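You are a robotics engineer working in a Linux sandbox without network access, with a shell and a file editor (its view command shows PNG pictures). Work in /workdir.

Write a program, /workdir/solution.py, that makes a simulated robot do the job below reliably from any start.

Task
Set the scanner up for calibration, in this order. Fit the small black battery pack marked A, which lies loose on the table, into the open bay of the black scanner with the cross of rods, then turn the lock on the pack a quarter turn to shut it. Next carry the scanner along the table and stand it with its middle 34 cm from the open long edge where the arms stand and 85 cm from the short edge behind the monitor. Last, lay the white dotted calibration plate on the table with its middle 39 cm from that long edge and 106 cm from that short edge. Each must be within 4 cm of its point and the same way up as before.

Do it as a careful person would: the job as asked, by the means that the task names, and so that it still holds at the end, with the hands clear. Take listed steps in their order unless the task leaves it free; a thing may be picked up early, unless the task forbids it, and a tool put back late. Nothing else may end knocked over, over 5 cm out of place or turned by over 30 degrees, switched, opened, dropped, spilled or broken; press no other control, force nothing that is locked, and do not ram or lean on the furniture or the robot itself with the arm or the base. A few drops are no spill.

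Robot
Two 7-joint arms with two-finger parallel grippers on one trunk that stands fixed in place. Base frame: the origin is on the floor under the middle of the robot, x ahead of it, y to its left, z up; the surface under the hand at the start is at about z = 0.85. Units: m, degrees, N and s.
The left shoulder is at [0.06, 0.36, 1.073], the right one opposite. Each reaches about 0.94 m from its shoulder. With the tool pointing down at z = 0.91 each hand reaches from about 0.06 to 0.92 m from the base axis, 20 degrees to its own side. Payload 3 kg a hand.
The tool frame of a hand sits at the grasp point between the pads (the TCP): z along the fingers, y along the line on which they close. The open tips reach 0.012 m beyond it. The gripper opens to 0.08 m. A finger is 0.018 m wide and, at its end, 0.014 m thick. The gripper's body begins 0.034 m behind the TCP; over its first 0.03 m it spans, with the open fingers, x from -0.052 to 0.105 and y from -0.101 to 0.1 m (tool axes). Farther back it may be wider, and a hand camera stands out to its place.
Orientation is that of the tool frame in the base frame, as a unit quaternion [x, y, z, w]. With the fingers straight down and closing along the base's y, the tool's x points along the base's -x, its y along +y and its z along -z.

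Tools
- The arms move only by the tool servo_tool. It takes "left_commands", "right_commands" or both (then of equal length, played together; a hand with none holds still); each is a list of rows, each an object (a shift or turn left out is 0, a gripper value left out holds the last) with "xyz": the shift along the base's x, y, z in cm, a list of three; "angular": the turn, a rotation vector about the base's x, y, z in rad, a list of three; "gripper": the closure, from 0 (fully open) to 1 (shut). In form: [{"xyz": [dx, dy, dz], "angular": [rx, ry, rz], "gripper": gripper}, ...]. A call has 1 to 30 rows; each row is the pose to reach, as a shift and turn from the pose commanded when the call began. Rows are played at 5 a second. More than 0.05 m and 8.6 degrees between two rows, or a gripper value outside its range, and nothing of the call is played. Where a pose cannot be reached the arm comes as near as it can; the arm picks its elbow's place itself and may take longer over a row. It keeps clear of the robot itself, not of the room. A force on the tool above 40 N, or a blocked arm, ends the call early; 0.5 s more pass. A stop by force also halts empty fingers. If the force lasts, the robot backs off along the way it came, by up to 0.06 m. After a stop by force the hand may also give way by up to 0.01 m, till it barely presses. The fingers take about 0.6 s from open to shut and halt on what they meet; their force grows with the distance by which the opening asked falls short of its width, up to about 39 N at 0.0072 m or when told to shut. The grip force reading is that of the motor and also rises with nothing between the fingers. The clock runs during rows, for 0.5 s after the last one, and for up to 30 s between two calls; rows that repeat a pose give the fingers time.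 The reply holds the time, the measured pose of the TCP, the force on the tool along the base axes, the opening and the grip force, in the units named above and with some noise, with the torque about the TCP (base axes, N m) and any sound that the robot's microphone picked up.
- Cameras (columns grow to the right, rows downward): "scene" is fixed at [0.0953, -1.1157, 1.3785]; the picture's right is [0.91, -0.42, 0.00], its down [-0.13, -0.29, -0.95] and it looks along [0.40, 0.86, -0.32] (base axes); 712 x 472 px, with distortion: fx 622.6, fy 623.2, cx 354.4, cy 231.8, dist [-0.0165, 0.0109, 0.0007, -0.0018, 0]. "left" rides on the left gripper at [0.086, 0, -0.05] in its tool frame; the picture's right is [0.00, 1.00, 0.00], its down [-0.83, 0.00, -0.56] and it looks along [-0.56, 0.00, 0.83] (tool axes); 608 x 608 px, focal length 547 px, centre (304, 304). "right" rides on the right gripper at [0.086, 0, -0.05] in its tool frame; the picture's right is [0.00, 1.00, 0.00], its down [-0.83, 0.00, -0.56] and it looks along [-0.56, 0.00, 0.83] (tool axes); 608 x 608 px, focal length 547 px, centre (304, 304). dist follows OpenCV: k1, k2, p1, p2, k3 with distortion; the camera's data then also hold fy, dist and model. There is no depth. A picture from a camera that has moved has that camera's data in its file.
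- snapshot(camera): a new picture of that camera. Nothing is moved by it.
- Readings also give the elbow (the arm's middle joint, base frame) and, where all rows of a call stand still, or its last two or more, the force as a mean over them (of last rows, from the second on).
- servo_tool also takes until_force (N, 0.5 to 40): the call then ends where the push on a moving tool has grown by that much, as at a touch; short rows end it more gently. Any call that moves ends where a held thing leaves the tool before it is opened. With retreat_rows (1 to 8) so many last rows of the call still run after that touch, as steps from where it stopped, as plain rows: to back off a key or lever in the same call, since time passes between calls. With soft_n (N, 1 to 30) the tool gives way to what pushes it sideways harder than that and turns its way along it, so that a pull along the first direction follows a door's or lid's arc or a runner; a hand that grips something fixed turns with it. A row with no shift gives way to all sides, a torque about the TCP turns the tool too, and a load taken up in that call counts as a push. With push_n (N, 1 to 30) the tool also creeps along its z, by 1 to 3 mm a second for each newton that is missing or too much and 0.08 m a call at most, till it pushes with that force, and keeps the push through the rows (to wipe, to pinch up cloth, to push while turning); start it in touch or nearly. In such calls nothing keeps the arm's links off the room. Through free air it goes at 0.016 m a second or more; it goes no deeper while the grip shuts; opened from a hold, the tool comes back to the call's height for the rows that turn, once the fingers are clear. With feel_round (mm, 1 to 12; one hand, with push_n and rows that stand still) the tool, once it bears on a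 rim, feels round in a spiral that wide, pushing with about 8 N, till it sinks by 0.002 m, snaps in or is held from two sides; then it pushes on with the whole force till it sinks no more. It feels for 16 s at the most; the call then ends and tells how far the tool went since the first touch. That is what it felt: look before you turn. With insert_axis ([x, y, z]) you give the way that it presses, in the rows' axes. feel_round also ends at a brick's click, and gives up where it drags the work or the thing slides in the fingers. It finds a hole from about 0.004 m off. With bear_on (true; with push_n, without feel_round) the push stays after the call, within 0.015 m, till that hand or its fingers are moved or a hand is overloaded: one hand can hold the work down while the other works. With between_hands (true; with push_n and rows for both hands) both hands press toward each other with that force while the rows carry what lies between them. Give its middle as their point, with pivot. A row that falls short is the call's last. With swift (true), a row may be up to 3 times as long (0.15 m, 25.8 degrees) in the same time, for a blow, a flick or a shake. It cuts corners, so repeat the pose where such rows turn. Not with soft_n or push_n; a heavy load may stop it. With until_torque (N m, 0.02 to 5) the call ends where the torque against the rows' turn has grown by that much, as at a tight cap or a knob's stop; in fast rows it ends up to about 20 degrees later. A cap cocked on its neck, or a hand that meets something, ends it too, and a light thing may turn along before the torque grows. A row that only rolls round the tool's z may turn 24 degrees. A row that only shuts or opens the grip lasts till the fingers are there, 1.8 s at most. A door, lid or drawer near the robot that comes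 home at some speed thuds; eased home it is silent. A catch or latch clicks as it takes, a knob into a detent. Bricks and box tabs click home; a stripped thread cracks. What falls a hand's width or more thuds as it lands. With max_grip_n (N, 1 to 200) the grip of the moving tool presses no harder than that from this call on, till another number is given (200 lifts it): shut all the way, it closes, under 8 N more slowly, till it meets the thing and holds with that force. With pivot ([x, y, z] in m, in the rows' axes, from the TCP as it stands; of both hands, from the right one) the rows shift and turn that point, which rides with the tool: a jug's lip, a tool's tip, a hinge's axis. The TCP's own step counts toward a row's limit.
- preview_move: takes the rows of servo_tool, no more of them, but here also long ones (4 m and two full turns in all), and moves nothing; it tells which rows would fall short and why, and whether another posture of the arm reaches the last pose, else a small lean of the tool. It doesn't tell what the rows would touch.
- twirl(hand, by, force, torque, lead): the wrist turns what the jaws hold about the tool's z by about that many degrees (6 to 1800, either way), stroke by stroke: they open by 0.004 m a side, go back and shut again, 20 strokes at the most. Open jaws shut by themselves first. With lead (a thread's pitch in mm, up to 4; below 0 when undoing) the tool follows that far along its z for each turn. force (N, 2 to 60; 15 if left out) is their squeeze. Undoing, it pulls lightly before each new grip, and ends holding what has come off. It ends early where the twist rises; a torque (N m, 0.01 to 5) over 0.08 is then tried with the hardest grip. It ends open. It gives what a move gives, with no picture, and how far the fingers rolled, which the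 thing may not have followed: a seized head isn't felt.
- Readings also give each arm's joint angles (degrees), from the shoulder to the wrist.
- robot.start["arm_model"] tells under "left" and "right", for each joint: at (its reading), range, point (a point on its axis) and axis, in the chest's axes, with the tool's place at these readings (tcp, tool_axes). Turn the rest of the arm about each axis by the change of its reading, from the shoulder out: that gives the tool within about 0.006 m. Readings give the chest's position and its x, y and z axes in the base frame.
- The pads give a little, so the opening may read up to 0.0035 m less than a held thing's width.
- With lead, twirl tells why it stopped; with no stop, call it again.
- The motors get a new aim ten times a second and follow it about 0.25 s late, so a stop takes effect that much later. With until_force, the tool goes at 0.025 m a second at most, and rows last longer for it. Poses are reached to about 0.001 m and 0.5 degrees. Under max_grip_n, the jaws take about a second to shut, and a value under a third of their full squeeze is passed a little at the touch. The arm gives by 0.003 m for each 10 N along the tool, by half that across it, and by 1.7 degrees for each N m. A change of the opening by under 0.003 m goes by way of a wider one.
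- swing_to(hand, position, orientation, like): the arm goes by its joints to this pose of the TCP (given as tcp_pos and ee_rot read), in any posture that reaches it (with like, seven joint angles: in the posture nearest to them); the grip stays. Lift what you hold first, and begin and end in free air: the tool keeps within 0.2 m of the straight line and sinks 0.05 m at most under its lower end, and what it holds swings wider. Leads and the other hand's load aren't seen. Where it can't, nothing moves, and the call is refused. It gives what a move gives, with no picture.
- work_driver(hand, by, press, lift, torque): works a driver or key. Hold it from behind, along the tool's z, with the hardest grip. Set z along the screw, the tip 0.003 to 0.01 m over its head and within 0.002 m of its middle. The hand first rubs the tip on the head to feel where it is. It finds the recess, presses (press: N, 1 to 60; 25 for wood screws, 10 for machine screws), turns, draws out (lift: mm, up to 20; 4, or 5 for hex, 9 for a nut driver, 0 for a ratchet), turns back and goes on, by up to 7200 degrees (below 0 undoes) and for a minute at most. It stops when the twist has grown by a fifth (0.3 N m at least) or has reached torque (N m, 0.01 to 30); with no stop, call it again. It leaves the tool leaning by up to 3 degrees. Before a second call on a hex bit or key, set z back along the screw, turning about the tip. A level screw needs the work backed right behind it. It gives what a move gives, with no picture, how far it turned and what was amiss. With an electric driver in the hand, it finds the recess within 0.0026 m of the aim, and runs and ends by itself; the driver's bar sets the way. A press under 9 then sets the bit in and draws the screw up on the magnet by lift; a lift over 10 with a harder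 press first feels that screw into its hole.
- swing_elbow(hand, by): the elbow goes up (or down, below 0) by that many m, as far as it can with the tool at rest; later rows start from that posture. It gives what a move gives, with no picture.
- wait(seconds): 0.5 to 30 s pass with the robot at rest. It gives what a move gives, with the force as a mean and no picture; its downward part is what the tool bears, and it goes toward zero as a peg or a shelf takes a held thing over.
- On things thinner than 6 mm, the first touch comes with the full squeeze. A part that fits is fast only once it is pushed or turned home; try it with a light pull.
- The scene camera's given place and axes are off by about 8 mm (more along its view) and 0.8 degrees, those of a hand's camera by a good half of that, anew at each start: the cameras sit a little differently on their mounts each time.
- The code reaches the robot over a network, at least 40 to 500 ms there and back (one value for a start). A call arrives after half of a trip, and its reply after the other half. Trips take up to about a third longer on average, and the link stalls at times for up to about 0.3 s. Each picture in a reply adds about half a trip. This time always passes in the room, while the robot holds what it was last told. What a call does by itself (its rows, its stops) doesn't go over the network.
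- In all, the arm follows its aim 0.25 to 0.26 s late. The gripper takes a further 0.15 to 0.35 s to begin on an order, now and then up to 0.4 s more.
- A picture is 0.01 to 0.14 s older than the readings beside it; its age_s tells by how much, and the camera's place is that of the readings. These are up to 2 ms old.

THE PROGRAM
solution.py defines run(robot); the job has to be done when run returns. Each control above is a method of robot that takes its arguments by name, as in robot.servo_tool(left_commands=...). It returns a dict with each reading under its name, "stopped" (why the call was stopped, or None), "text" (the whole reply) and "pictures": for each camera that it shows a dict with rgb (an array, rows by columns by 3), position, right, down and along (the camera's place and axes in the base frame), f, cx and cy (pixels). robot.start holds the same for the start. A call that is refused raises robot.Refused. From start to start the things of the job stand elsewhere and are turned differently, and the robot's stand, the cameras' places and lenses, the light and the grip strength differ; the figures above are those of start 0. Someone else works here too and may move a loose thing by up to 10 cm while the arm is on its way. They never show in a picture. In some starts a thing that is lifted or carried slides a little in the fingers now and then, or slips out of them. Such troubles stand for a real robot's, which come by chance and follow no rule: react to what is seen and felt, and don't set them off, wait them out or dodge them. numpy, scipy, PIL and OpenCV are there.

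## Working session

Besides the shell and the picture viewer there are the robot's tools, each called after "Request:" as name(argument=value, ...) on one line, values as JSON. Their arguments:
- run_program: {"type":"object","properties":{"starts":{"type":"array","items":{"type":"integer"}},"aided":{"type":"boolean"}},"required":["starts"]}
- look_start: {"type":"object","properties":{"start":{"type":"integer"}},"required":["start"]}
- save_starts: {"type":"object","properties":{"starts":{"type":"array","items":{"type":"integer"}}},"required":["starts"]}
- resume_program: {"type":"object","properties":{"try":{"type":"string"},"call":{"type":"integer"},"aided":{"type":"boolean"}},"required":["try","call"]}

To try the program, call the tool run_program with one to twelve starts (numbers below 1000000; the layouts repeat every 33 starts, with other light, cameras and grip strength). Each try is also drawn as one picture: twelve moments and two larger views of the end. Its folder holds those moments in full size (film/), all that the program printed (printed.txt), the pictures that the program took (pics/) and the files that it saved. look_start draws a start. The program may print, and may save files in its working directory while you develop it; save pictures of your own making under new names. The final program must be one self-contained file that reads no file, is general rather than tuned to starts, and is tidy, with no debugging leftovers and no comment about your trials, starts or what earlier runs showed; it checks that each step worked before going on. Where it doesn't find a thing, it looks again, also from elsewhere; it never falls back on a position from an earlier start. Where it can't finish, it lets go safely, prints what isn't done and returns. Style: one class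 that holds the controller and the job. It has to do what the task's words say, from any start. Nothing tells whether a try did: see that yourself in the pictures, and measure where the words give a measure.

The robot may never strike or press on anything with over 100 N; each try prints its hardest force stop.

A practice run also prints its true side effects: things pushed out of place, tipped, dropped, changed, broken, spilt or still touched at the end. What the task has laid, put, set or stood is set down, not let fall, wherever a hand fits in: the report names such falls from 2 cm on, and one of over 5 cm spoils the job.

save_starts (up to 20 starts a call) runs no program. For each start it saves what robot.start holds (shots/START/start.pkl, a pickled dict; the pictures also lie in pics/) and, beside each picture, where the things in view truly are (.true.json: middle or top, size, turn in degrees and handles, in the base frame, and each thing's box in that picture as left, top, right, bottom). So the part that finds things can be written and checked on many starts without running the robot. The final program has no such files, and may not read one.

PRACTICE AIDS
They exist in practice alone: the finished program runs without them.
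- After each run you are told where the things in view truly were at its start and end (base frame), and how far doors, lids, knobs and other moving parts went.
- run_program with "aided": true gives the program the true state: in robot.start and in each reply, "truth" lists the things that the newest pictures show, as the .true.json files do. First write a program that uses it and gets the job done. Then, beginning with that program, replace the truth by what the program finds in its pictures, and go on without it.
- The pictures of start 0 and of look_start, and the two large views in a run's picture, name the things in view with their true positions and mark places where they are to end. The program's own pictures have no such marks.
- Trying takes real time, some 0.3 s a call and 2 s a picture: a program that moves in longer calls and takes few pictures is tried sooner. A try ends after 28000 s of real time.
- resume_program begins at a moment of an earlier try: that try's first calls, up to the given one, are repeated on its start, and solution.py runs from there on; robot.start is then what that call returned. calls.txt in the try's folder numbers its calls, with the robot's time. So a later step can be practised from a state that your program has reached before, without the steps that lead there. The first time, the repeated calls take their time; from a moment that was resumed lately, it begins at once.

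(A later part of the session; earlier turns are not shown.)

```bash
cd /workdir && sed -n 420,1000p main.py
```

```text
    size, scale, half = (700, 900), 0.0005, 20
    images = [flatten(view, "grey", plane, size, scale, cv2.BORDER_CONSTANT) for view in (first, second)]
    shared = np.isfinite(images[0] + images[1]).astype(np.uint8)
    shared = cv2.erode(shared, np.ones((2 * (half + radius) + 3,) * 2, np.uint8), borderValue=0)
    one, two = (blurred(np.nan_to_num(image), 1.5) for image in images)
    corners = cv2.goodFeaturesToTrack(one, 80, 0.04, 15, mask=shared, blockSize=9)
    pairs = []
    for x, y in [] if corners is None else corners[:, 0].astype(int):
        patch = one[y - half:y + half + 1, x - half:x + half + 1]
        reach = half + radius
        scores = cv2.matchTemplate(two[y - reach:y + reach + 1, x - reach:x + reach + 1], patch, cv2.TM_CCOEFF_NORMED)
        _, score, _, (column, row) = cv2.minMaxLoc(scores)
        if patch.std() < 15 or score < 0.95 or not 0 < min(row, column) <= max(row, column) < 2 * radius:
            continue
        peak = scores[row - 1:row + 2, column - 1:column + 2]
        slope = np.array([peak[1, 2] - peak[1, 0], peak[2, 1] - peak[0, 1]]) / 2
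        mixed = (peak[0, 2] + peak[2, 0] - peak[0, 0] - peak[2, 2]) / 4
        curve = np.array([[3 * score - peak[1].sum(), mixed], [mixed, 3 * score - peak[:, 1].sum()]])
        blunt, sharp = np.linalg.eigvalsh(curve)
        if blunt > 0.15 * sharp > 0:
            shift = np.array([column, row]) - radius + np.linalg.solve(curve, slope)
            pairs.append([(x, y, 1), (x + shift[0], y + shift[1], 1)])
    points = (np.reshape(pairs, (-1, 2, 3)) @ plane_map(plane, size, scale).T)[..., :3]
    return project(first, points[:, 0]), project(second, points[:, 1])


def fit_mount(views, plane):
    """How the hand's camera sits on its mount, so that its views of the table agree; or None."""
    def mounted(six):
        return [view._replace(pose=view.pose @ twist(six)) for view in views]

    def residual(six, matches):
        moved = mounted(six)
        apart = [(on_level(moved[i], one, TABLE_Z) - on_level(moved[j], two, TABLE_Z))[:, :2].ravel() / 2e-4
                 for (i, j), (one, two) in matches.items()]
        return np.concatenate(apart + [six[:3] / 0.005, six[3:] / 0.01])

    six = np.zeros(6)
    for radius in (44, 10, 3):
        moved = mounted(six)
        matches = {(i, j): match_print(moved[i], moved[j], plane, radius)
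                   for i, j in itertools.combinations(range(len(views)), 2)}
        for loss in ("soft_l1", "cauchy"):
            six = least_squares(residual, six, loss=loss, x_scale=1e-3, args=(matches,)).x
    return twist(six) if np.sum(np.abs(residual(six, matches)) < 3) > 100 else None


# ---------------------------------------------------------------------------- the job

class ScannerSetup:
    """The controller and the job. A step that meets a setback raises RuntimeError and is tried anew."""

    def __init__(self, robot):
        self.robot = robot
        self.readings = robot.start
        self.aim = {hand: self.tool(hand) for hand in (LEFT, RIGHT)}
        self.mount = {LEFT: np.eye(4), RIGHT: np.eye(4)}
        self.table = None
        self.seen = {}
        self.held = None

    # ------------------------------------------------------------------------ moving

    def tool(self, hand):
        pose = frame(self.readings[f"{hand}_tcp_pos"])
        pose[:3, :3] = Rotation.from_quat(self.readings[f"{hand}_ee_rot"]).as_matrix()
        return pose

    def width(self, hand):
        return self.readings[f"{hand}_width"]

    def play(self, hand, rows, **options):
        """Play rows on one hand and keep track of its commanded pose; returns why it stopped, or None."""
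        self.readings = self.robot.servo_tool(**{f"{hand}_commands": rows}, **options)
        tool = self.tool(hand)
        if self.readings["stopped"] or "push_n" in options or not near(tool, self.aim[hand], 0.004, 2):
            self.aim[hand] = tool
        self.aim[hand] = between(self.aim[hand], tool, 0.2)
        return self.readings["stopped"]

    def grip(self, hand, opening, force=200):
        closure = float(np.clip(1 - opening / OPENING, 0, 1))
        self.play(hand, [{"gripper": closure}] * 3, max_grip_n=force)
        return self.width(hand)

    def weight(self, hand):
        self.readings = self.robot.wait(seconds=1.0)
        return -self.readings[f"{hand}_mean force"][2]

    @staticmethod
    def bearing(hand, pose):
        return heading(pose[:3, 3] - SHOULDER[hand])

    @staticmethod
    def stretch(hand, tool):
        """The distance from the shoulder to the wrist that this pose of the tool needs."""
        behind = tool[:3, 3] - HAND_LENGTH * tool[:3, 2] - SHOULDER[hand]
        along = behind @ tool[:3, 2]
        return np.hypot(along, np.sqrt(behind @ behind - along ** 2) - WRIST_OFFSET)

    def within_reach(self, hand, tool):
        """The pose with the fingers pointing outward as far as the arm's length demands."""
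        axis = -frame(yaw=self.bearing(hand, tool))[:3, 1]
        poses = [leaned(tool, axis * angle) for angle in range(0, 41)]
        return next((pose for pose in poses if self.stretch(hand, pose) <= WRIST_REACH), poses[-1])

    def path(self, hand, target, speed, turn_speed):
        """Poses along a straight, eased way to the target, turning the way that the wrist can go."""
        start = self.tool(hand)
        wrist = self.readings[f"{hand}_joint angles"][6]
        yaw = wrapped(yaw_of(start), self.bearing(hand, start) + WRIST_SENSE[hand] * wrist)
        middle = self.bearing(hand, target) + WRIST_SENSE[hand] * WRIST_MIDDLE
        turn = wrapped(yaw_of(target), middle + np.clip(yaw - middle, -6, 6)) - yaw
        unturned = leaned(target, (0, 0, -turn))
        distance, lean = gap(start, unturned)
        count = int(np.ceil(5 * max(distance / speed, np.hypot(turn, lean) / turn_speed))) + 2
        steps = np.minimum(np.minimum(np.arange(count) + 1, count - np.arange(count)), 3)
        return [leaned(between(start, unturned, part), (0, 0, part * turn)) for part in np.cumsum(steps) / steps.sum()]

    def glide(self, hand, target, speed=0.18, turn_speed=38.0, **options):
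        """Go straight toward a pose; returns why the move was stopped, or None."""
        if "until_force" in options:
            speed = min(speed, TOUCH_SPEED)
        poses = self.path(hand, target, speed, turn_speed) + [target]
        for part in np.array_split(poses, -(-len(poses) // 30)):
            start = self.aim[hand]
            rows = [{"xyz": (100 * (pose[:3, 3] - start[:3, 3])).tolist(),
                     "angular": Rotation.from_matrix(pose[:3, :3] @ start[:3, :3].T).as_rotvec().tolist()}
                    for pose in part]
            self.aim[hand] = part[-1]
            stopped = self.play(hand, rows, **options)
            if stopped:
                return stopped
        return None

    def move(self, hand, target, tolerance=0.01, **options):
        """Go to a pose through free air, and check that the tool is there."""
        for _ in range(3):
            stopped = self.glide(hand, target, **options)
            if stopped:
                raise RuntimeError(stopped)
            if near(self.tool(hand), target, tolerance, 600 * tolerance):
                return
        raise RuntimeError(f"the {hand} hand does not reach its pose")

    def rise(self, hand, z=TRAVEL_Z):
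        if self.tool(hand)[2, 3] < z - 0.01:
            self.move(hand, self.within_reach(hand, at_height(self.tool(hand), z)), speed=0.12)

    def travel(self, hand, target, tolerance=0.01):
        """Go to a pose in the air by way of a height that clears the things on the table."""
        if not near(at_height(self.tool(hand), 0), at_height(target, 0), 0.015, 20):
            self.rise(hand)
            if target[2, 3] < TRAVEL_Z - 0.01:
                self.move(hand, self.within_reach(hand, at_height(target, TRAVEL_Z)), 0.03)
        self.move(hand, self.within_reach(hand, target), tolerance)

    def park(self, hand):
        self.travel(hand, downward((0.45, SHOULDER[hand][1], TRAVEL_Z + 0.1)))

    # ------------------------------------------------------------------------ holding

    def take(self, name, width):
        if abs(self.grip(LEFT, 0) - width) > 0.003:
            raise RuntimeError(f"the fingers missed the {name}")
        self.held = name

    def let_go(self):
        self.grip(LEFT, HANDLE_OPENING)
        self.held = None
        if self.tool(LEFT)[2, 3] < TRAVEL_Z - 0.05:
            self.move(LEFT, raised(self.tool(LEFT), 0.05), until_force=12)

    def set_down(self):
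        """Lower what the left hand holds till the table bears it, and let go."""
        lowest = TABLE_Z + (HANDLE_GRIP if self.held == SCANNER else PACK_GRIP)[2, 3]
        self.glide(LEFT, at_height(self.tool(LEFT), lowest - 0.006), speed=0.015, until_force=8)
        self.let_go()

    # ------------------------------------------------------------------------ looking

    def look(self, hand):
        return make_view(self.robot.snapshot(camera=hand)["pictures"][hand], self.mount[hand])

    @staticmethod
    def viewpoint(point, yaw, height=0.33, lean=0.0):
        """The tool's pose that has the point in the middle of a picture from so high over the table."""
        tool = downward(yaw=yaw) @ twist([0, 0, 0, 0, np.radians(lean), 0])
        camera = tool @ HAND_CAMERA
        distance = (point[2] - TABLE_Z - height - camera[2, 3]) / camera[2, 2]
        return frame(point - camera[:3, 3] - distance * camera[:3, 2]) @ tool

    def look_at(self, hand, point, *angles):
        self.travel(hand, self.viewpoint(np.asarray(point), *angles), 0.03)
        self.play(hand, [{}] * 2)
        return self.look(hand)

    def find(self, hand, name, see):
        """Look where the thing last was, then at other spots and from other sides, till it is seen."""
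        height, spots = SEARCH[name]
        points = [self.seen[name][:3, 3]] if name in self.seen else []
        points += [apply(self.table, (*spot, 0)) for spot in spots]
        for yaw, point in itertools.product((0, -60, 50), points):
            behind = apply(frame((*point[:2], TABLE_Z + height), yaw), (0.04, 0, 0))
            pose = see(self.look_at(hand, behind, yaw))
            if pose is not None:
                self.seen[name] = pose
                return pose
        raise RuntimeError(f"the {name} is not to be seen")

    def hover(self, hand, name, see, above):
        """Bring the hand over a thing and follow it till it is seen to stay put: (pose, view)."""
        pose = self.seen.get(name)
        for _ in range(5):
            before = self.find(hand, name, see) if pose is None else pose
            self.travel(hand, above(before))
            view = self.look(hand)
            pose = see(view)
            if pose is not None:
                self.seen[name] = pose
                if near(before, pose, 0.012, 8):
                    return pose, view
        raise RuntimeError(f"the {name} is not seen from close by")

    def off_point(self, pose, point):
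        return np.linalg.norm((pose[:3, 3] - apply(self.table, point))[:2])

    def survey(self):
        """Find the table's edges and calibrate the left camera on the print of the table top."""
        self.park(RIGHT)
        self.mount[LEFT] = np.eye(4)
        corner = self.look_at(LEFT, np.array([0.64, 0.33, TABLE_Z]), 0, 0.38, 10)
        self.table = see_table(corner)
        if self.table is None:
            raise RuntimeError("the table's banner is not to be seen")
        middle = apply(self.table, (0.21, -0.68, 0))
        views = [self.look_at(LEFT, middle, *angles) for angles in (
            (0, 0.225, 30), (65, 0.225, 10), (0, 0.225, -5), (-75, 0.225, 0), (-150, 0.225, 15))]
        mount = fit_mount(views + [corner], frame(middle))
        if mount is None:
            raise RuntimeError("the camera's views of the table do not agree")
        self.mount[LEFT] = mount
        self.table = see_table(corner._replace(pose=corner.pose @ mount))

    # ------------------------------------------------------------------------ the pack

    @staticmethod
    def over_bay(scanner):
        return at_height(scanner @ SEAT @ PACK_GRIP, TRAVEL_Z)

    def pick_pack(self):
        self.grip(LEFT, 0.07)
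        pack, _ = self.hover(LEFT, PACK, see_pack, lambda pose: raised(pose @ PACK_GRIP, 0.05))
        self.move(LEFT, raised(pack @ PACK_GRIP, 0.035), 0.003)
        self.move(LEFT, pack @ PACK_GRIP, 0.003, until_force=6)
        self.take(PACK, PACK_SIZE[0])

    def insert_pack(self):
        scanner, view = self.hover(LEFT, SCANNER, see_empty_scanner, self.over_bay)
        for height in (0.03, 0.016):
            pack = see_held_pack(view, self.tool(LEFT) @ inverse(PACK_GRIP))
            if pack is None:
                raise RuntimeError("the pack is not seen in the fingers")
            hold = inverse(pack) @ self.tool(LEFT)
            self.move(LEFT, raised(scanner @ SEAT @ hold, height), 0.003, until_force=5)
            view = self.look(LEFT)
            score, found = search(view, SHADED_CONTACTS, scanner, 0.005)
            print("contacts", (inverse(scanner) @ found)[:2, 3] * 1000, score)
            if score < 0.7:
                raise RuntimeError("the bay is no longer under the pack")
            scanner = refine(view, [SHADED_CONTACTS], found, free=(0, 1))
        home = scanner @ SEAT @ hold
        self.glide(LEFT, raised(home, -0.004), speed=0.008, until_force=5)
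        print("touch", (inverse(scanner) @ self.tool(LEFT) @ inverse(hold) - SEAT)[:3, 3] * 1000, "snap" in self.readings["text"])
        self.play(LEFT, [{}] * 8, push_n=8)
        if self.tool(LEFT)[2, 3] > home[2, 3] + 0.006:
            self.play(LEFT, [{}] * 10, push_n=10, feel_round=3)
            print("felt", (inverse(scanner) @ self.tool(LEFT) @ inverse(hold) - SEAT)[:3, 3] * 1000)
        if self.tool(LEFT)[2, 3] > home[2, 3] + 0.006:
            raise RuntimeError("the pack does not go into the bay")
        self.let_go()

    def fit_pack(self):
        """Leaves the pack in the bay, as seen from above with the hand clear."""
        for _ in range(3):
            if self.held != PACK:
                _, view = self.hover(LEFT, SCANNER, see_scanner, self.over_bay)
                if see_loaded_scanner(view) is not None:
                    return
                self.pick_pack()
            self.insert_pack()
        raise RuntimeError("the pack does not stay in the bay")

    def shut_lock(self):
        for _ in range(3):
            self.grip(LEFT, HANDLE_OPENING)
            scanner, view = self.hover(LEFT, SCANNER, see_loaded_scanner, self.over_bay)
            turn = see_wing(view, scanner @ SEAT)
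            if turn is None:
                raise RuntimeError("the lock's wing is not to be seen")
            if turn < LOCK_SHUT + 5:
                return
            grasp = scanner @ SEAT @ frame(LOCK_PIVOT, turn) @ WING_GRIP
            if wrapped(yaw_of(grasp) - self.bearing(LEFT, grasp), 90) > 90:
                grasp = grasp @ frame(yaw=180)
            self.grip(LEFT, 0.025)
            self.travel(LEFT, raised(grasp, 0.05))
            self.move(LEFT, grasp, 0.003, until_force=5)
            if not 0.002 < self.grip(LEFT, 0, 20) < 0.008:
                raise RuntimeError("the fingers missed the lock")
            self.glide(LEFT, grasp @ frame(yaw=turn - LOCK_SHUT + 3), turn_speed=20, until_torque=0.3)
            self.grip(LEFT, 0.025)
            self.move(LEFT, raised(self.tool(LEFT), 0.03), speed=0.05)
        raise RuntimeError("the lock does not shut")

    # ------------------------------------------------------------------------ the scanner

    def pick_scanner(self, scanner):
        grasp = scanner @ HANDLE_GRIP
        self.move(LEFT, self.within_reach(LEFT, raised(grasp, 0.11)))
        self.move(LEFT, raised(grasp, 0.06), 0.003, until_force=5)
        self.move(LEFT, grasp, 0.003, until_force=5)
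        self.take(SCANNER, HANDLE_WIDTH)
        self.move(LEFT, raised(grasp, CARRY_HEIGHT), speed=0.04)
        if self.weight(LEFT) < 6:
            raise RuntimeError("the scanner did not come up")

    def carry_scanner(self):
        """Carry it low and slowly, clear of the rail, and turn its bay to the shoulder to gain reach."""
        goal = frame(apply(self.table, SCANNER_POINT))
        goal = goal @ frame(yaw=self.bearing(LEFT, goal) + 90)
        while self.stretch(LEFT, raised(goal @ HANDLE_GRIP, 0.05)) > WRIST_REACH + 0.005:
            goal = goal @ frame((0, 0.001, 0))
        for _ in range(3):
            scanner, _ = self.hover(LEFT, SCANNER, see_loaded_scanner, self.over_bay)
            if self.off_point(scanner, SCANNER_POINT) < 0.025:
                return self.park(LEFT)
            self.pick_scanner(scanner)
            aside = frame(self.table[:3, 0] * (self.table[:3, 0] @ (goal - scanner)[:3, 3])) @ scanner
            for pose in (aside, goal):
                self.move(LEFT, raised(pose @ HANDLE_GRIP, CARRY_HEIGHT), speed=0.025, turn_speed=14, until_force=6)
            self.set_down()
        raise RuntimeError("the scanner does not stay at its point")

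    # ------------------------------------------------------------------------ the plate

    def plan_slide(self, plate):
        """Where the fingertips press on the plate and where they take it, with room for the hand."""
        middle = plate[:3, 3]
        way = np.append((apply(self.table, PLATE_POINT) - middle)[:2], 0)
        contact = middle + 0.025 * way / np.linalg.norm(way) + (0, 0, FINGERTIP)
        blocks = placed(FIXTURES, self.table) + placed(SCANNER_BULK, self.seen[SCANNER])
        plans = []
        for share, yaw in itertools.product((1, 0.6), range(-90, 181, 15)):
            tool = self.within_reach(RIGHT, downward(contact, yaw))
            poses = [frame(way * part) @ tool for part in np.linspace(0, share, 12)]
            room = clearance(np.vstack([apply(pose, HAND_OUTLINE) for pose in poses]), blocks)
            plans.append((min(room, 0.03) + 0.02 * share - 2e-5 * abs(yaw), poses[0], poses[-1]))
        return max(plans, key=lambda plan: plan[0])[1:]

    def over_plate(self, plate):
        return self.viewpoint(plate[:3, 3], yaw_of(self.plan_slide(plate)[0]), 0.26)

    def lay_plate(self):
        """The plate is wider than the fingers open, so they press on its face and slide it."""
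        for _ in range(4):
            if self.off_point(self.find(RIGHT, PLATE, see_plate), PLATE_POINT) < 0.018:
                return self.park(RIGHT)
            self.grip(RIGHT, 0)
            plate, _ = self.hover(RIGHT, PLATE, see_plate, self.over_plate)
            begin, end = self.plan_slide(plate)
            self.travel(RIGHT, raised(begin, 0.03))
            if not self.glide(RIGHT, raised(begin, -0.007), speed=0.02, until_force=4):
                raise RuntimeError("the fingers found no plate")
            self.play(RIGHT, [{}] * 5, push_n=12)
            self.glide(RIGHT, at_height(end, self.tool(RIGHT)[2, 3]), speed=0.04, push_n=12)
            self.seen[PLATE] = frame((self.tool(RIGHT) - begin)[:3, 3]) @ plate
            self.move(RIGHT, raised(self.tool(RIGHT), 0.03), speed=0.05)
        raise RuntimeError("the plate does not come to its point")

    # ------------------------------------------------------------------------ the whole job

    def recover(self):
        """After a setback, keep a pack that is still held; otherwise free the hand."""
        if self.width(LEFT) < 0.03:
            self.held = None
        if self.held == SCANNER:
            self.set_down()
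        elif self.held is None:
            self.let_go()

    def attempt(self, step):
        for retry in range(6):
            try:
                if retry:
                    self.recover()
                step()
                return True
            except (RuntimeError, self.robot.Refused) as setback:
                print(f"{step.__name__}: {setback}")
        return False

    def run(self):
        for step in (self.survey, self.fit_pack, self.shut_lock, self.carry_scanner, self.lay_plate):
            if not self.attempt(step):
                return


def run(robot):
    ScannerSetup(robot).run()
```

```bash
cd /workdir && cat dev/wrap.py; echo -----; cat dev/only.py; echo -----; cat dev/lg.sh; echo ----; cat dev/edit.py; echo ----; cat dev/t3.py; ls runs | tail -30; ls
```

```text
# ======== development wrapper
def lean_and_yaw(tool):
    axis = np.cross([0, 0, -1.0], tool[:3, 2]); sine = np.linalg.norm(axis)
    lean = axis / max(sine, 1e-9) * np.arctan2(sine, -tool[2, 2])
    return lean, heading(-Rotation.from_rotvec(-lean).apply(tool[:3, 0]))
import pickle as _pk, time as _tm, functools as _ft
_G={'n':0,'T':{},'t':0}
_LOG=open('log.txt','w')
_print=print
def _log(*a): _print(*a,file=_LOG,flush=True)
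def print(*a): _log('PRINT',*a); str(a[0]).split()[0].endswith(':') and _print(*[str(x)[:90] for x in a])
np.set_printoptions(precision=4,suppress=True,linewidth=200)
def _truth(o):
    for t in o.get('truth') or []:
        n=t['name']
        if n in('laser scanner','battery pack','calibration plate','scanner battery lock','scanning table middle'):
            old=_G['T'].get(n); _G['T'][n]=t
            if n=='scanner battery lock':
                if not old or old['now']!=t['now']: _log('      TRUE lock',t['now'])
            elif old!=t: _log('      TRUE',n,t.get('centre',t.get('top')),t['yaw'],t.get('tilt'))
class _R:
    def __init__(s,r): s._r=r; s.start=r.start; s.Refused=r.Refused; _truth(r.start)
    def __getattr__(s,name):
        def f(**k):
            _G['n']+=1
            o=getattr(s._r,name)(**k)
            if name=='snapshot':
                _truth(o); c=k['camera']; p=dict(o['pictures'][c]); p['truth']=dict(_G['T']); p['mount']=_G['job'].mount.get(c); p['tool']=_G['job'].tool(c) if c!='scene' else None
                _pk.dump(p,open(f"v{_G['n']:03d}.pkl",'wb')); _log(f"#{_G['n']} snap {c}")
            elif 'time' in o:
                h='right' if 'right_commands' in k or k.get('hand')=='right' else 'left' if name!='wait' else _G.get('h','left'); _G['h']=h
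                ex=[l for l in o['text'].split('\n') if not l.startswith(('left_','right_','chest','time','left joints','right joints'))]
                T=frame(o[h+'_tcp_pos']); T[:3,:3]=Rotation.from_quat(o[h+'_ee_rot']).as_matrix(); l,y=lean_and_yaw(T)
                _log(f"#{_G['n']} t={o['time']} {name[:5]} {h[0]}{len(k.get(h+'_commands',[]))} {o[h+'_tcp_pos']} y{y:.1f} l{np.degrees(np.linalg.norm(l)):.1f} F{o.get(h+'_mean force',o[h+'_force'])} Tz{o[h+'_ft_torque'][2]} w{o[h+'_width']} q{[round(x) for x in o[h+'_joint angles']]}",{a:b for a,b in k.items() if 'commands' not in a} or '',ex or '')
                _truth(o)
            else: _log(f"#{_G['n']} {name}",o['text'])
            return o
        return f
def _wrap(name,thing,off):
    fn=globals()[name]
    @_ft.wraps(fn)
    def f(*a,**k):
        t0=_tm.process_time(); r=fn(*a,**k); dt=_tm.process_time()-t0; e=''
        if isinstance(r,np.ndarray) and r.shape==(4,4):
            t=_G['T'].get(thing); c=apply(r,off)
            if t: e=f"err {np.round((c-t.get('centre',t.get('top')))*1000,1)} {wrapped(heading(r[:3,0])-t['yaw']):.1f}"
            _log(f"   SEE {name} {c} yaw {heading(r[:3,0]):.1f} tilt {np.degrees(np.arccos(min(1,r[2,2]))):.1f} {e} ({dt:.1f}s)")
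        else: _log(f"   SEE {name} {r} ({dt:.1f}s)")
        return r
    globals()[name]=f
for _a in [('see_empty_scanner','laser scanner',(0,0,.089)),('see_loaded_scanner','laser scanner',(0,0,.089)),('see_pack','battery pack',(0,0,.015)),('see_held_pack','battery pack',(0,0,.015)),
           ('see_plate','calibration plate',(0,0,-.008)),('see_table','scanning table middle',(.385,-.9,0)),('see_wing','',(0,0,0)),('fit_mount','',(0,0,0))]:
    if _a[0] in globals(): _wrap(*_a)
def run(robot):
    _G['job']=ScannerSetup(_R(robot)); _G['job'].run()
    T=_G['T']; t=T['scanning table middle']['top']; x0,y0=t[0]-.385,t[1]+.9
    s,p,b=[np.array(T[n]['centre']) if n in T else np.zeros(3) for n in('laser scanner','calibration plate','battery pack')]
    _log(f"RESULT scanner {np.hypot(s[0]-x0-.34,s[1]-y0+.85)*1000:.0f} plate {np.hypot(p[0]-x0-.39,p[1]-y0+1.06)*1000:.0f} packz {b[2]} lock {T['scanner battery lock']['now']} t {_G['job'].readings['time']}")
-----

def run(robot):
    job=_G['job']=ScannerSetup(_R(robot)); job.survey()
    rng=np.random.default_rng(int(robot.start['left_tcp_pos'][0]*1e4))
    def shots(tag):
        c=np.array(_G['T']['battery pack']['centre'])
        for yaw,h in ((0,.33),(-90,.25),(90,.25),(-170,.25)):
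            job.look_at(LEFT,c+np.append(rng.uniform(-.03,.03,2),0),yaw,h); _log('SHOT',tag,_G['n'],_G['T']['battery pack'])
    def flip(yaw,spot,endyaw):
        c=np.array(_G['T']['battery pack']['centre']); job.grip(LEFT,.08)
        g=downward((c[0],c[1],c[2]+.003),yaw); job.travel(LEFT,raised(g,.05)); job.move(LEFT,g,speed=.05); job.grip(LEFT,0)
        job.move(LEFT,raised(g,.05))
        e=downward(apply(job.table,(*spot,.062)),endyaw)@twist([0,0,0,0,np.radians(85),0])
        job.glide(LEFT,raised(e,.06)); job.glide(LEFT,e,until_force=5); job.grip(LEFT,.08); job.glide(LEFT,raised(e,.1)); job.move(LEFT,downward(e[:3,3]+(0,0,.15),0))
    first=robot.start['left_tcp_pos'][1]>.25
    yaw=-90 if first else 0
    for i,spot in enumerate([(.2,-.75),(.33,-.78),(.33,-.8),(.2,-.8)]):
        ey=-190
        try: flip(yaw,spot,ey)
        except RuntimeError as e: print('flip:',e); job.grip(LEFT,.08)
        job.look_at(LEFT,apply(job.table,(*spot,0)),0,.33)
        shots(i); yaw=ey
-----
#!/bin/bash
# compact log of the newest run of a start
cat $(ls -d /workdir/runs/*_start$1 | tail -1)/log.txt | sed 's/ q\[[^]]*\]//; s/, /,/g; s/ servo / /; s/; the commanded pose.*//; s/the force on the tool changed by as much as was asked/TOUCH/' | grep -v "snap \|l2 .*F\|r2 .*F" | cut -c1-220
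----
import re
def put(name,text,path='main.py'):
    """replace a top-level function or a method (with decorators left alone)"""
    s=open(path).read()
    m=re.search(r'^( *)def '+name+r'\(',s,re.M); ind=len(m.group(1))
    lines=s[m.start():].split('\n'); n=1
    while n<len(lines) and (not lines[n].strip() or len(lines[n])-len(lines[n].lstrip())>ind): n+=1
    while not lines[n-1].strip(): n-=1
    open(path,'w').write(s[:m.start()]+text.strip('\n')+'\n'+'\n'.join(lines[n:]))
def sub(a,b,path='main.py'):
    s=open(path).read(); assert s.count(a)==1,(s.count(a),a); open(path,'w').write(s.replace(a,b))
----
import pickle,sys; sys.path[:0]=['.','dev']
from main import *
np.set_printoptions(precision=4,suppress=True)
def V(f,m=None):
    p=pickle.load(open(f,'rb')); return p,make_view(p,p['mount'] if m is None else m)
def show(v,T,w,h,k=15):
    im=flatten(v,'grey',T,(w*k,h*k),1e-3/k)[::-1]; o=cv2.cvtColor((255*np.clip(im/160,0,1)**.7).astype('uint8'),cv2.COLOR_GRAY2BGR); g=o.copy()
    for t in range(-40,40,2):
        cv2.line(g,(int(w*k/2+t*k),0),(int(w*k/2+t*k),999),(255,255,0) if t else (0,0,255)); cv2.line(g,(0,int(h*k/2+t*k)),(999,int(h*k/2+t*k)),(255,255,0) if t else (0,0,255))
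    return cv2.addWeighted(o,.8,g,.2,0)
if __name__=='__main__':
    m0=twist(np.load('dev/m0.npy')[:6])
    p,v=V('runs/007_start3/v036.pkl'); g=p['tool']@inverse(PACK_GRIP)@frame((0,0,.0009))
    L=[(v,g),(V('runs/007_start3/v030.pkl')[1],frame((.6,.1,.85))),(V('runs/004_start0/s03.pkl',m0)[1],frame((.6,.1,.85)))]
    cv2.imwrite('pics/a.png',np.hstack([np.vstack([show(v,g@frame((0,.025,.014),180,90),40,32),np.hstack([show(v,g@frame((s*.0162,.0232,.022),180-s*45,90),10,10,30) for s in(1,-1)])]) for v,g in L]))
003_start0
004_start0
005_start0
006_start3
007_start3
008_start3
009_start3
010_start3
011_start0
011_start1
011_start2
011_start4
011_start5
011_start6
011_start7
011_start8
012_start0
012_start10
012_start11
012_start12
012_start13
012_start14
012_start15
012_start16
012_start17
012_start6
012_start7
012_start9
dev
main.py
pics
runs
shots
solution.py
start0
tab.py
```

```bash
cd /workdir && cat main.py dev/wrap.py > solution.py && python -c "import solution"
```

```text
(no output)
```

Request:
run_program(starts=[18,19,20,21,22,23,24,25,26,27,28,29], aided=true)

```text
start 18: the program ran to its end; ended at 185 s after 95 calls; force stops 5, the hardest at 48 N; side effects: scanner is still touched; scanner was dragged, not carried; picture: runs/013_start18/film.png
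truly, at the start (base frame, m): laser scanner middle [0.774, 0.35, 0.939], turned 108.0 degrees; scanner battery lock middle [0.6, 0.039, 0.885], turned to 90.0 degrees (shut 0.0, open 90.0); scanning table middle top [0.775, -0.12, 0.85], turned 0.0 degrees; calibration plate middle [0.809, -0.467, 0.858], turned -35.0 degrees; scanning table near end top [0.78, -0.28, 0.85], turned 0.0 degrees; battery pack middle [0.6, 0.05, 0.865], turned 0.0 degrees
truly, at the end (base frame, m): laser scanner middle [0.788, 0.415, 0.939], turned 109.0 degrees; scanner battery lock middle [0.703, 0.287, 0.885], turned to 90.0 degrees (shut 0.0, open 90.0); scanning table middle top [0.775, -0.12, 0.85], turned 0.0 degrees; calibration plate middle [0.809, -0.467, 0.858], turned -35.0 degrees; scanning table near end top [0.78, -0.28, 0.85], turned 0.0 degrees; battery pack middle [0.693, 0.29, 0.865], turned 75.0 degrees; pressed steel rail middle [0.97, -0.036, 0.937], turned -2.0 degrees; upright monitor middle [0.64, 0.661, 1.185], turned 0.0 degrees
truly, parts that move: scanner battery lock turns from 0 (shut) to 90 (open) degrees: 90 at the start, 90 to 90 on the way, 90 at the end
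fit_pack: stopped in row 17 (left hand): the held thing left the tool; the commanded pose 
fit_pack: stopped in row 3 (left hand): the force on the tool passed its limit at 45 N (th
fit_pack: stopped in row 3 (left hand): the force on the tool passed its limit at 47 N (th
fit_pack: stopped in row 3 (left hand): the force on the tool passed its limit at 48 N (th
fit_pack: stopped in row 3 (left hand): the force on the tool passed its limit at 47 N (th
fit_pack: stopped in row 8 (left hand): the force on the tool passed its limit at 40 N (th

start 19: the program ran to its end; ended at 246 s after 115 calls; force stops 0; side effects: none; picture: runs/013_start19/film.png
truly, at the start (base frame, m): laser scanner middle [0.764, 0.37, 0.939], turned -90.0 degrees; scanner battery lock middle [0.65, 0.039, 0.885], turned to 90.0 degrees (shut 0.0, open 90.0); scanning table middle top [0.825, -0.12, 0.85], turned 0.0 degrees; calibration plate middle [0.822, -0.375, 0.858], turned 46.0 degrees; scanning table near end top [0.83, -0.28, 0.85], turned 0.0 degrees; battery pack middle [0.65, 0.05, 0.865], turned 0.0 degrees; upright monitor middle [0.69, 0.661, 1.185], turned 0.0 degrees
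truly, at the end (base frame, m): laser scanner middle [0.766, -0.06, 0.939], turned 59.0 degrees; scanner battery lock middle [0.732, -0.04, 0.992], turned to 0.0 degrees (shut 0.0, open 90.0); scanning table middle top [0.825, -0.12, 0.85], turned 0.0 degrees; calibration plate middle [0.834, -0.282, 0.858], turned 46.0 degrees; scanning table near end top [0.83, -0.28, 0.85], turned 0.0 degrees; upright monitor middle [0.69, 0.661, 1.185], turned 0.0 degrees
truly, parts that move: scanner battery lock turns from 0 (shut) to 90 (open) degrees: 90 at the start, -0 to 90 on the way, 0 at the end; scan button slides from 0 (shut) to 3 (open) mm: -0 at the start, -0 to -0 on the way, -0 at the end; mode dial turns from -55 (shut) to 55 (open) degrees: -55 at the start, -55 to -55 on the way, -55 at the end; zero button slides from 0 (shut) to 3 (open) mm: -0 at the start, -0 to -0 on the way, -0 at the end; gauge lifting lever turns from 0 (shut) to 70 (open) degrees: -0 at the start, -0 to -0 on the way, -0 at the end; gauge plunger slides from 0 (shut) to 28 (open) mm: -0 at the start, -0 to -0 on the way, -0 at the end

start 20: the program ran to its end; ended at 307 s after 129 calls; force stops 0; side effects: none; picture: runs/013_start20/film.png
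truly, at the start (base frame, m): laser scanner middle [0.667, 0.346, 0.939], turned -155.0 degrees; scanner battery lock middle [0.55, 0.039, 0.885], turned to 90.0 degrees (shut 0.0, open 90.0); scanning table middle top [0.725, -0.12, 0.85], turned 0.0 degrees; calibration plate middle [0.593, -0.283, 0.858], turned -49.0 degrees; scanning table near end top [0.73, -0.28, 0.85], turned 0.0 degrees; battery pack middle [0.55, 0.05, 0.865], turned 0.0 degrees; upright monitor middle [0.59, 0.661, 1.185], turned 0.0 degrees
truly, at the end (base frame, m): laser scanner middle [0.682, -0.07, 0.939], turned 55.0 degrees; scanner battery lock middle [0.65, -0.047, 0.992], turned to 0.0 degrees (shut 0.0, open 90.0); scanning table middle top [0.725, -0.12, 0.85], turned 0.0 degrees; calibration plate middle [0.731, -0.277, 0.858], turned -49.0 degrees; scanning table near end top [0.73, -0.28, 0.85], turned 0.0 degrees; upright monitor middle [0.59, 0.661, 1.185], turned 0.0 degrees; battery pack middle [0.641, -0.041, 0.971], turned 55.0 degrees; scan button middle [0.672, -0.6, 0.904], slid to -0.0 (shut 0.0, open 0.003)
truly, parts that move: scanner battery lock turns from 0 (shut) to 90 (open) degrees: 90 at the start, -0 to 90 on the way, 0 at the end; scan button slides from 0 (shut) to 3 (open) mm: -0 at the start, -0 to -0 on the way, -0 at the end; mode dial turns from -55 (shut) to 55 (open) degrees: -55 at the start, -55 to -55 on the way, -55 at the end; cell top drawer slides from 0 (shut) to 400 (open) mm: 0 at the start, 0 to 0 on the way, 0 at the end; cell middle drawer slides from 0 (shut) to 400 (open) mm: 0 at the start, 0 to 0 on the way, 0 at the end

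start 21: the program ran to its end; ended at 319 s after 143 calls; force stops 0; side effects: none; picture: runs/013_start21/film.png
truly, at the start (base frame, m): laser scanner middle [0.746, 0.339, 0.939], turned 39.0 degrees; scanner battery lock middle [0.6, 0.039, 0.885], turned to 90.0 degrees (shut 0.0, open 90.0); scanning table middle top [0.775, -0.12, 0.85], turned 0.0 degrees; calibration plate middle [0.818, -0.407, 0.858], turned 29.0 degrees; scanning table near end top [0.78, -0.28, 0.85], turned 0.0 degrees; battery pack middle [0.6, 0.05, 0.865], turned 0.0 degrees
truly, at the end (base frame, m): laser scanner middle [0.731, -0.069, 0.939], turned 57.0 degrees; scanner battery lock middle [0.698, -0.047, 0.992], turned to 0.0 degrees (shut 0.0, open 90.0); scanning table middle top [0.775, -0.12, 0.85], turned 0.0 degrees; calibration plate middle [0.777, -0.278, 0.858], turned 29.0 degrees; scanning table near end top [0.78, -0.28, 0.85], turned 0.0 degrees; upright monitor middle [0.64, 0.661, 1.185], turned 0.0 degrees; battery pack middle [0.689, -0.041, 0.971], turned 57.0 degrees
truly, parts that move: scanner battery lock turns from 0 (shut) to 90 (open) degrees: 90 at the start, -0 to 90 on the way, 0 at the end; scan button slides from 0 (shut) to 3 (open) mm: -0 at the start, -0 to -0 on the way, -0 at the end; mode dial turns from -55 (shut) to 55 (open) degrees: -55 at the start, -55 to -55 on the way, -55 at the end; zero button slides from 0 (shut) to 3 (open) mm: -0 at the start, -0 to -0 on the way, -0 at the end; gauge plunger slides from 0 (shut) to 28 (open) mm: -0 at the start, -0 to -0 on the way, -0 at the end; rotary table switch turns from 0 (shut) to 90 (open) degrees: 0 at the start, 0 to 0 on the way, 0 at the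 end
carry_scanner: stopped in row 19 (left hand): the force on the tool changed by as much as

start 22: the program ran to its end; ended at 278 s after 131 calls; force stops 0; side effects: none; picture: runs/013_start22/film.png
truly, at the start (base frame, m): laser scanner middle [0.705, 0.294, 0.939], turned -119.0 degrees; scanner battery lock middle [0.6, -0.011, 0.885], turned to 90.0 degrees (shut 0.0, open 90.0); scanning table middle top [0.775, -0.17, 0.85], turned 0.0 degrees; calibration plate middle [0.689, -0.326, 0.858], turned 90.0 degrees; scanning table near end top [0.78, -0.33, 0.85], turned 0.0 degrees; battery pack middle [0.6, 0.0, 0.865], turned 0.0 degrees; upright monitor middle [0.64, 0.611, 1.185], turned 0.0 degrees
truly, at the end (base frame, m): laser scanner middle [0.726, -0.117, 0.939], turned 54.0 degrees; scanner battery lock middle [0.694, -0.094, 0.992], turned to 0.0 degrees (shut 0.0, open 90.0); scanning table middle top [0.775, -0.17, 0.85], turned 0.0 degrees; calibration plate middle [0.786, -0.332, 0.858], turned 91.0 degrees; scanning table near end top [0.78, -0.33, 0.85], turned 0.0 degrees; upright monitor middle [0.64, 0.611, 1.185], turned 0.0 degrees; battery pack middle [0.685, -0.088, 0.971], turned 56.0 degrees
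truly, parts that move: scanner battery lock turns from 0 (shut) to 90 (open) degrees: 90 at the start, -0 to 90 on the way, 0 at the end; scan button slides from 0 (shut) to 3 (open) mm: -0 at the start, -0 to -0 on the way, -0 at the end; mode dial turns from -55 (shut) to 55 (open) degrees: -55 at the start, -55 to -55 on the way, -55 at the end; zero button slides from 0 (shut) to 3 (open) mm: -0 at the start, -0 to -0 on the way, -0 at the end; gauge lifting lever turns from 0 (shut) to 70 (open) degrees: -0 at the start, -0 to -0 on the way, -0 at the end; cell top drawer slides from 0 (shut) to 400 (open) mm: 0 at the start, 0 to 0 on the way, 0 at the end

start 23: the program ran to its end; ended at 362 s after 162 calls; force stops 0; side effects: none; picture: runs/013_start23/film.png
truly, at the start (base frame, m): laser scanner middle [0.751, 0.313, 0.939], turned 38.0 degrees; scanner battery lock middle [0.6, -0.011, 0.885], turned to 90.0 degrees (shut 0.0, open 90.0); scanning table middle top [0.775, -0.17, 0.85], turned 0.0 degrees; calibration plate middle [0.875, -0.449, 0.858], turned -167.0 degrees; scanning table near end top [0.78, -0.33, 0.85], turned 0.0 degrees; upright monitor middle [0.64, 0.611, 1.185], turned 0.0 degrees; battery pack middle [0.6, 0.0, 0.865], turned 0.0 degrees
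truly, at the end (base frame, m): laser scanner middle [0.728, -0.117, 0.939], turned 54.0 degrees; scanner battery lock middle [0.696, -0.094, 0.992], turned to 0.0 degrees (shut 0.0, open 90.0); scanning table middle top [0.775, -0.17, 0.85], turned 0.0 degrees; calibration plate middle [0.783, -0.325, 0.858], turned -166.0 degrees; scanning table near end top [0.78, -0.33, 0.85], turned 0.0 degrees; upright monitor middle [0.64, 0.611, 1.185], turned 0.0 degrees; battery pack middle [0.687, -0.088, 0.971], turned 52.0 degrees
truly, parts that move: scanner battery lock turns from 0 (shut) to 90 (open) degrees: 90 at the start, -0 to 90 on the way, 0 at the end; scan button slides from 0 (shut) to 3 (open) mm: -0 at the start, -0 to -0 on the way, -0 at the end; mode dial turns from -55 (shut) to 55 (open) degrees: -55 at the start, -55 to -55 on the way, -55 at the end; zero button slides from 0 (shut) to 3 (open) mm: -0 at the start, -0 to -0 on the way, -0 at the end; gauge plunger slides from 0 (shut) to 28 (open) mm: -0 at the start, -0 to -0 on the way, -0 at the end; rotary table switch turns from 0 (shut) to 90 (open) degrees: 0 at the start, 0 to 0 on the way, 0 at the end; cell top drawer slides from 0 (shut) to 400 (open) mm: 0 at the start, 0 to 0 on the way, 0 at the end
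fit_pack: stopped in row 10 (left hand): the held thing left the tool; the commanded pose 
carry_scanner: stopped in row 16 (left hand): the force on the tool changed by as much as 
carry_scanner: stopped in row 7 (left hand): the held thing left the tool; the commanded p

start 24: the program ran to its end; ended at 308 s after 134 calls; force stops 0; side effects: none; picture: runs/013_start24/film.png
truly, at the start (base frame, m): laser scanner middle [0.768, 0.419, 0.939], turned 109.0 degrees; scanner battery lock middle [0.6, 0.089, 0.885], turned to 90.0 degrees (shut 0.0, open 90.0); scanning table middle top [0.775, -0.07, 0.85], turned 0.0 degrees; calibration plate middle [0.55, -0.342, 0.858], turned 178.0 degrees; scanning table near end top [0.78, -0.23, 0.85], turned 0.0 degrees; upright monitor middle [0.64, 0.711, 1.185], turned 0.0 degrees; battery pack middle [0.6, 0.1, 0.865], turned 0.0 degrees
truly, at the end (base frame, m): laser scanner middle [0.733, -0.02, 0.939], turned 61.0 degrees; scanner battery lock middle [0.698, -0.001, 0.992], turned to 0.0 degrees (shut 0.0, open 90.0); scanning table middle top [0.775, -0.07, 0.85], turned 0.0 degrees; calibration plate middle [0.787, -0.231, 0.858], turned 178.0 degrees; scanning table near end top [0.78, -0.23, 0.85], turned 0.0 degrees; upright monitor middle [0.64, 0.711, 1.185], turned 0.0 degrees; scan button middle [0.722, -0.55, 0.904], slid to -0.0 (shut 0.0, open 0.003)
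truly, parts that move: scanner battery lock turns from 0 (shut) to 90 (open) degrees: 90 at the start, -0 to 90 on the way, 0 at the end; scan button slides from 0 (shut) to 3 (open) mm: -0 at the start, -0 to -0 on the way, -0 at the end; mode dial turns from -55 (shut) to 55 (open) degrees: -55 at the start, -55 to -55 on the way, -55 at the end; clear button slides from 0 (shut) to 3 (open) mm: -0 at the start, -0 to -0 on the way, -0 at the end; print button slides from 0 (shut) to 3 (open) mm: -0 at the start, -0 to -0 on the way, -0 at the end; cell top drawer slides from 0 (shut) to 400 (open) mm: 0 at the start, 0 to 0 on the way, 0 at the end; cell middle drawer slides from 0 (shut) to 400 (open) mm: 0 at the start, 0 to 0 on the way, 0 at the end; zero button slides from 0 (shut) to 3 (open) mm: -0 at the start, -0 to -0 on the way, -0 at the end
carry_scanner: stopped in row 21 (left hand): the force on the tool changed by as much as

start 25: the program ran to its end; ended at 323 s after 160 calls; force stops 0; side effects: none; picture: runs/013_start25/film.png
truly, at the start (base frame, m): laser scanner middle [0.725, 0.379, 0.939], turned -30.0 degrees; scanner battery lock middle [0.6, 0.039, 0.885], turned to 90.0 degrees (shut 0.0, open 90.0); scanning table middle top [0.775, -0.12, 0.85], turned 0.0 degrees; calibration plate middle [0.868, -0.299, 0.858], turned 106.0 degrees; scanning table near end top [0.78, -0.28, 0.85], turned 0.0 degrees; upright monitor middle [0.64, 0.661, 1.185], turned 0.0 degrees
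truly, at the end (base frame, m): laser scanner middle [0.736, -0.068, 0.939], turned 58.0 degrees; scanner battery lock middle [0.702, -0.047, 0.992], turned to 0.0 degrees (shut 0.0, open 90.0); scanning table middle top [0.775, -0.12, 0.85], turned 0.0 degrees; calibration plate middle [0.789, -0.275, 0.858], turned 106.0 degrees; scanning table near end top [0.78, -0.28, 0.85], turned 0.0 degrees; upright monitor middle [0.64, 0.661, 1.185], turned 0.0 degrees; battery pack middle [0.693, -0.041, 0.971], turned 58.0 degrees
truly, parts that move: scanner battery lock turns from 0 (shut) to 90 (open) degrees: 90 at the start, -0 to 90 on the way, 0 at the end; scan button slides from 0 (shut) to 3 (open) mm: -0 at the start, -0 to -0 on the way, -0 at the end; mode dial turns from -55 (shut) to 55 (open) degrees: -55 at the start, -55 to -55 on the way, -55 at the end; clear button slides from 0 (shut) to 3 (open) mm: -0 at the start, -0 to -0 on the way, -0 at the end; zero button slides from 0 (shut) to 3 (open) mm: -0 at the start, -0 to -0 on the way, -0 at the end; gauge lifting lever turns from 0 (shut) to 70 (open) degrees: -0 at the start, -0 to -0 on the way, -0 at the end; gauge plunger slides from 0 (shut) to 28 (open) mm: -0 at the start, -0 to -0 on the way, -0 at the end; rotary table switch turns from 0 (shut) to 90 (open) degrees: 0 at the start, 0 to 0 on the way, 0 at the end
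carry_scanner: stopped in row 8 (left hand): the force on the tool changed by as much as w
carry_scanner: stopped in row 8 (left hand): the force on the tool changed by as much as w

start 26: the program ran to its end; ended at 361 s after 171 calls; force stops 0; side effects: none; picture: runs/013_start26/film.png
truly, at the start (base frame, m): laser scanner middle [0.763, 0.368, 0.939], turned 140.0 degrees; scanner battery lock middle [0.6, 0.039, 0.885], turned to 90.0 degrees (shut 0.0, open 90.0); scanning table middle top [0.775, -0.12, 0.85], turned 0.0 degrees; calibration plate middle [0.722, -0.434, 0.858], turned 176.0 degrees; scanning table near end top [0.78, -0.28, 0.85], turned 0.0 degrees; battery pack middle [0.6, 0.05, 0.865], turned 0.0 degrees; upright monitor middle [0.64, 0.661, 1.185], turned 0.0 degrees
truly, at the end (base frame, m): laser scanner middle [0.734, -0.071, 0.939], turned 58.0 degrees; scanner battery lock middle [0.701, -0.05, 0.992], turned to 0.0 degrees (shut 0.0, open 90.0); scanning table middle top [0.775, -0.12, 0.85], turned 0.0 degrees; calibration plate middle [0.781, -0.279, 0.858], turned 176.0 degrees; scanning table near end top [0.78, -0.28, 0.85], turned 0.0 degrees; upright monitor middle [0.64, 0.661, 1.185], turned 0.0 degrees; battery pack middle [0.692, -0.044, 0.971], turned 57.0 degrees
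truly, parts that move: scanner battery lock turns from 0 (shut) to 90 (open) degrees: 90 at the start, -0 to 90 on the way, 0 at the end; scan button slides from 0 (shut) to 3 (open) mm: -0 at the start, -0 to -0 on the way, -0 at the end; mode dial turns from -55 (shut) to 55 (open) degrees: -55 at the start, -55 to -55 on the way, -55 at the end; zero button slides from 0 (shut) to 3 (open) mm: -0 at the start, -0 to -0 on the way, -0 at the end; gauge lifting lever turns from 0 (shut) to 70 (open) degrees: -0 at the start, -0 to -0 on the way, -0 at the end; clear button slides from 0 (shut) to 3 (open) mm: -0 at the start, -0 to -0 on the way, -0 at the end; print button slides from 0 (shut) to 3 (open) mm: -0 at the start, -0 to -0 on the way, -0 at the end; main switch turns from 0 (shut) to 90 (open) degrees: 90 at the start, 90 to 90 on the way, 90 at the end
fit_pack: stopped in row 11 (left hand): the held thing left the tool; the commanded pose 
fit_pack: stopped in row 8 (left hand): the held thing left the tool; the commanded pose i
carry_scanner: stopped in row 13 (left hand): the force on the tool changed by as much as 
carry_scanner: stopped in row 11 (left hand): the force on the tool changed by as much as

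start 27: the program ran to its end; ended at 277 s after 130 calls; force stops 1, the hardest at 41 N; side effects: none; picture: runs/013_start27/film.png
truly, at the start (base frame, m): laser scanner middle [0.751, 0.419, 0.939], turned -137.0 degrees; scanner battery lock middle [0.6, 0.089, 0.885], turned to 90.0 degrees (shut 0.0, open 90.0); scanning table middle top [0.775, -0.07, 0.85], turned 0.0 degrees; calibration plate middle [0.892, -0.335, 0.858], turned 114.0 degrees; scanning table near end top [0.78, -0.23, 0.85], turned 0.0 degrees; battery pack middle [0.6, 0.1, 0.865], turned 0.0 degrees
truly, at the end (base frame, m): laser scanner middle [0.721, -0.021, 0.939], turned 51.0 degrees; scanner battery lock middle [0.69, 0.004, 0.992], turned to 0.0 degrees (shut 0.0, open 90.0); scanning table middle top [0.775, -0.07, 0.85], turned 0.0 degrees; calibration plate middle [0.778, -0.234, 0.858], turned 113.0 degrees; scanning table near end top [0.78, -0.23, 0.85], turned 0.0 degrees; upright monitor middle [0.64, 0.711, 1.185], turned 0.0 degrees; scan button middle [0.722, -0.55, 0.904], slid to -0.0 (shut 0.0, open 0.003)
truly, parts that move: scanner battery lock turns from 0 (shut) to 90 (open) degrees: 90 at the start, -0 to 90 on the way, 0 at the end; scan button slides from 0 (shut) to 3 (open) mm: -0 at the start, -0 to -0 on the way, -0 at the end; mode dial turns from -55 (shut) to 55 (open) degrees: -55 at the start, -55 to -55 on the way, -55 at the end; zero button slides from 0 (shut) to 3 (open) mm: -0 at the start, -0 to -0 on the way, -0 at the end; gauge plunger slides from 0 (shut) to 28 (open) mm: -0 at the start, -0 to -0 on the way, -0 at the end; rotary table switch turns from 0 (shut) to 90 (open) degrees: 0 at the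 start, 0 to 0 on the way, 0 at the end; cell top drawer slides from 0 (shut) to 400 (open) mm: 0 at the start, 0 to 0 on the way, 0 at the end; rotary table platter turns from 0 (shut) to 360 (open) degrees: 0 at the start, 0 to 0 on the way, 0 at the end
lay_plate: stopped in row 4 (right hand): the force on the tool passed its limit at 41 N (

start 28: the program ran to its end; ended at 329 s after 158 calls; force stops 0; side effects: none; picture: runs/013_start28/film.png
truly, at the start (base frame, m): laser scanner middle [0.757, 0.388, 0.939], turned -149.0 degrees; scanner battery lock middle [0.6, 0.089, 0.885], turned to 90.0 degrees (shut 0.0, open 90.0); scanning table middle top [0.775, -0.07, 0.85], turned 0.0 degrees; calibration plate middle [0.616, -0.285, 0.858], turned -113.0 degrees; scanning table near end top [0.78, -0.23, 0.85], turned 0.0 degrees; battery pack middle [0.6, 0.1, 0.865], turned 0.0 degrees
truly, at the end (base frame, m): laser scanner middle [0.731, -0.019, 0.939], turned 60.0 degrees; scanner battery lock middle [0.697, 0.001, 0.992], turned to 0.0 degrees (shut 0.0, open 90.0); scanning table middle top [0.775, -0.07, 0.85], turned 0.0 degrees; calibration plate middle [0.777, -0.228, 0.858], turned -113.0 degrees; scanning table near end top [0.78, -0.23, 0.85], turned 0.0 degrees; scan button middle [0.722, -0.55, 0.904], slid to -0.0 (shut 0.0, open 0.003); clear button middle [0.722, -0.595, 0.904], slid to -0.0 (shut 0.0, open 0.003)
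truly, parts that move: scanner battery lock turns from 0 (shut) to 90 (open) degrees: 90 at the start, -0 to 90 on the way, 0 at the end; scan button slides from 0 (shut) to 3 (open) mm: -0 at the start, -0 to -0 on the way, -0 at the end; clear button slides from 0 (shut) to 3 (open) mm: -0 at the start, -0 to -0 on the way, -0 at the end; mode dial turns from -55 (shut) to 55 (open) degrees: -55 at the start, -55 to -55 on the way, -55 at the end
carry_scanner: stopped in row 23 (left hand): the force on the tool changed by as much as

start 29: the program ran to its end; ended at 257 s after 116 calls; force stops 0; side effects: none; picture: runs/013_start29/film.png
truly, at the start (base frame, m): laser scanner middle [0.81, 0.402, 0.939], turned 27.0 degrees; scanner battery lock middle [0.65, 0.089, 0.885], turned to 90.0 degrees (shut 0.0, open 90.0); scanning table middle top [0.825, -0.07, 0.85], turned 0.0 degrees; calibration plate middle [0.668, -0.355, 0.858], turned -20.0 degrees; scanning table near end top [0.83, -0.23, 0.85], turned 0.0 degrees
truly, at the end (base frame, m): laser scanner middle [0.785, -0.018, 0.939], turned 62.0 degrees; scanner battery lock middle [0.751, 0.001, 0.992], turned to 0.0 degrees (shut 0.0, open 90.0); scanning table middle top [0.825, -0.07, 0.85], turned 0.0 degrees; calibration plate middle [0.84, -0.226, 0.858], turned -21.0 degrees; scanning table near end top [0.83, -0.23, 0.85], turned 0.0 degrees; upright monitor middle [0.69, 0.711, 1.185], turned 0.0 degrees
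truly, parts that move: scanner battery lock turns from 0 (shut) to 90 (open) degrees: 90 at the start, -0 to 90 on the way, 0 at the end; scan button slides from 0 (shut) to 3 (open) mm: -0 at the start, -0 to -0 on the way, -0 at the end; mode dial turns from -55 (shut) to 55 (open) degrees: -55 at the start, -55 to -55 on the way, -55 at the end; clear button slides from 0 (shut) to 3 (open) mm: -0 at the start, -0 to -0 on the way, -0 at the end; print button slides from 0 (shut) to 3 (open) mm: -0 at the start, -0 to -0 on the way, -0 at the end; light button slides from 0 (shut) to 3 (open) mm: -0 at the start, -0 to -0 on the way, -0 at the end; main switch turns from 0 (shut) to 90 (open) degrees: 90 at the start, 90 to 90 on the way, 90 at the end; cell top drawer slides from 0 (shut) to 400 (open) mm: 0 at the start, 0 to 0 on the way, 0 at the end
```

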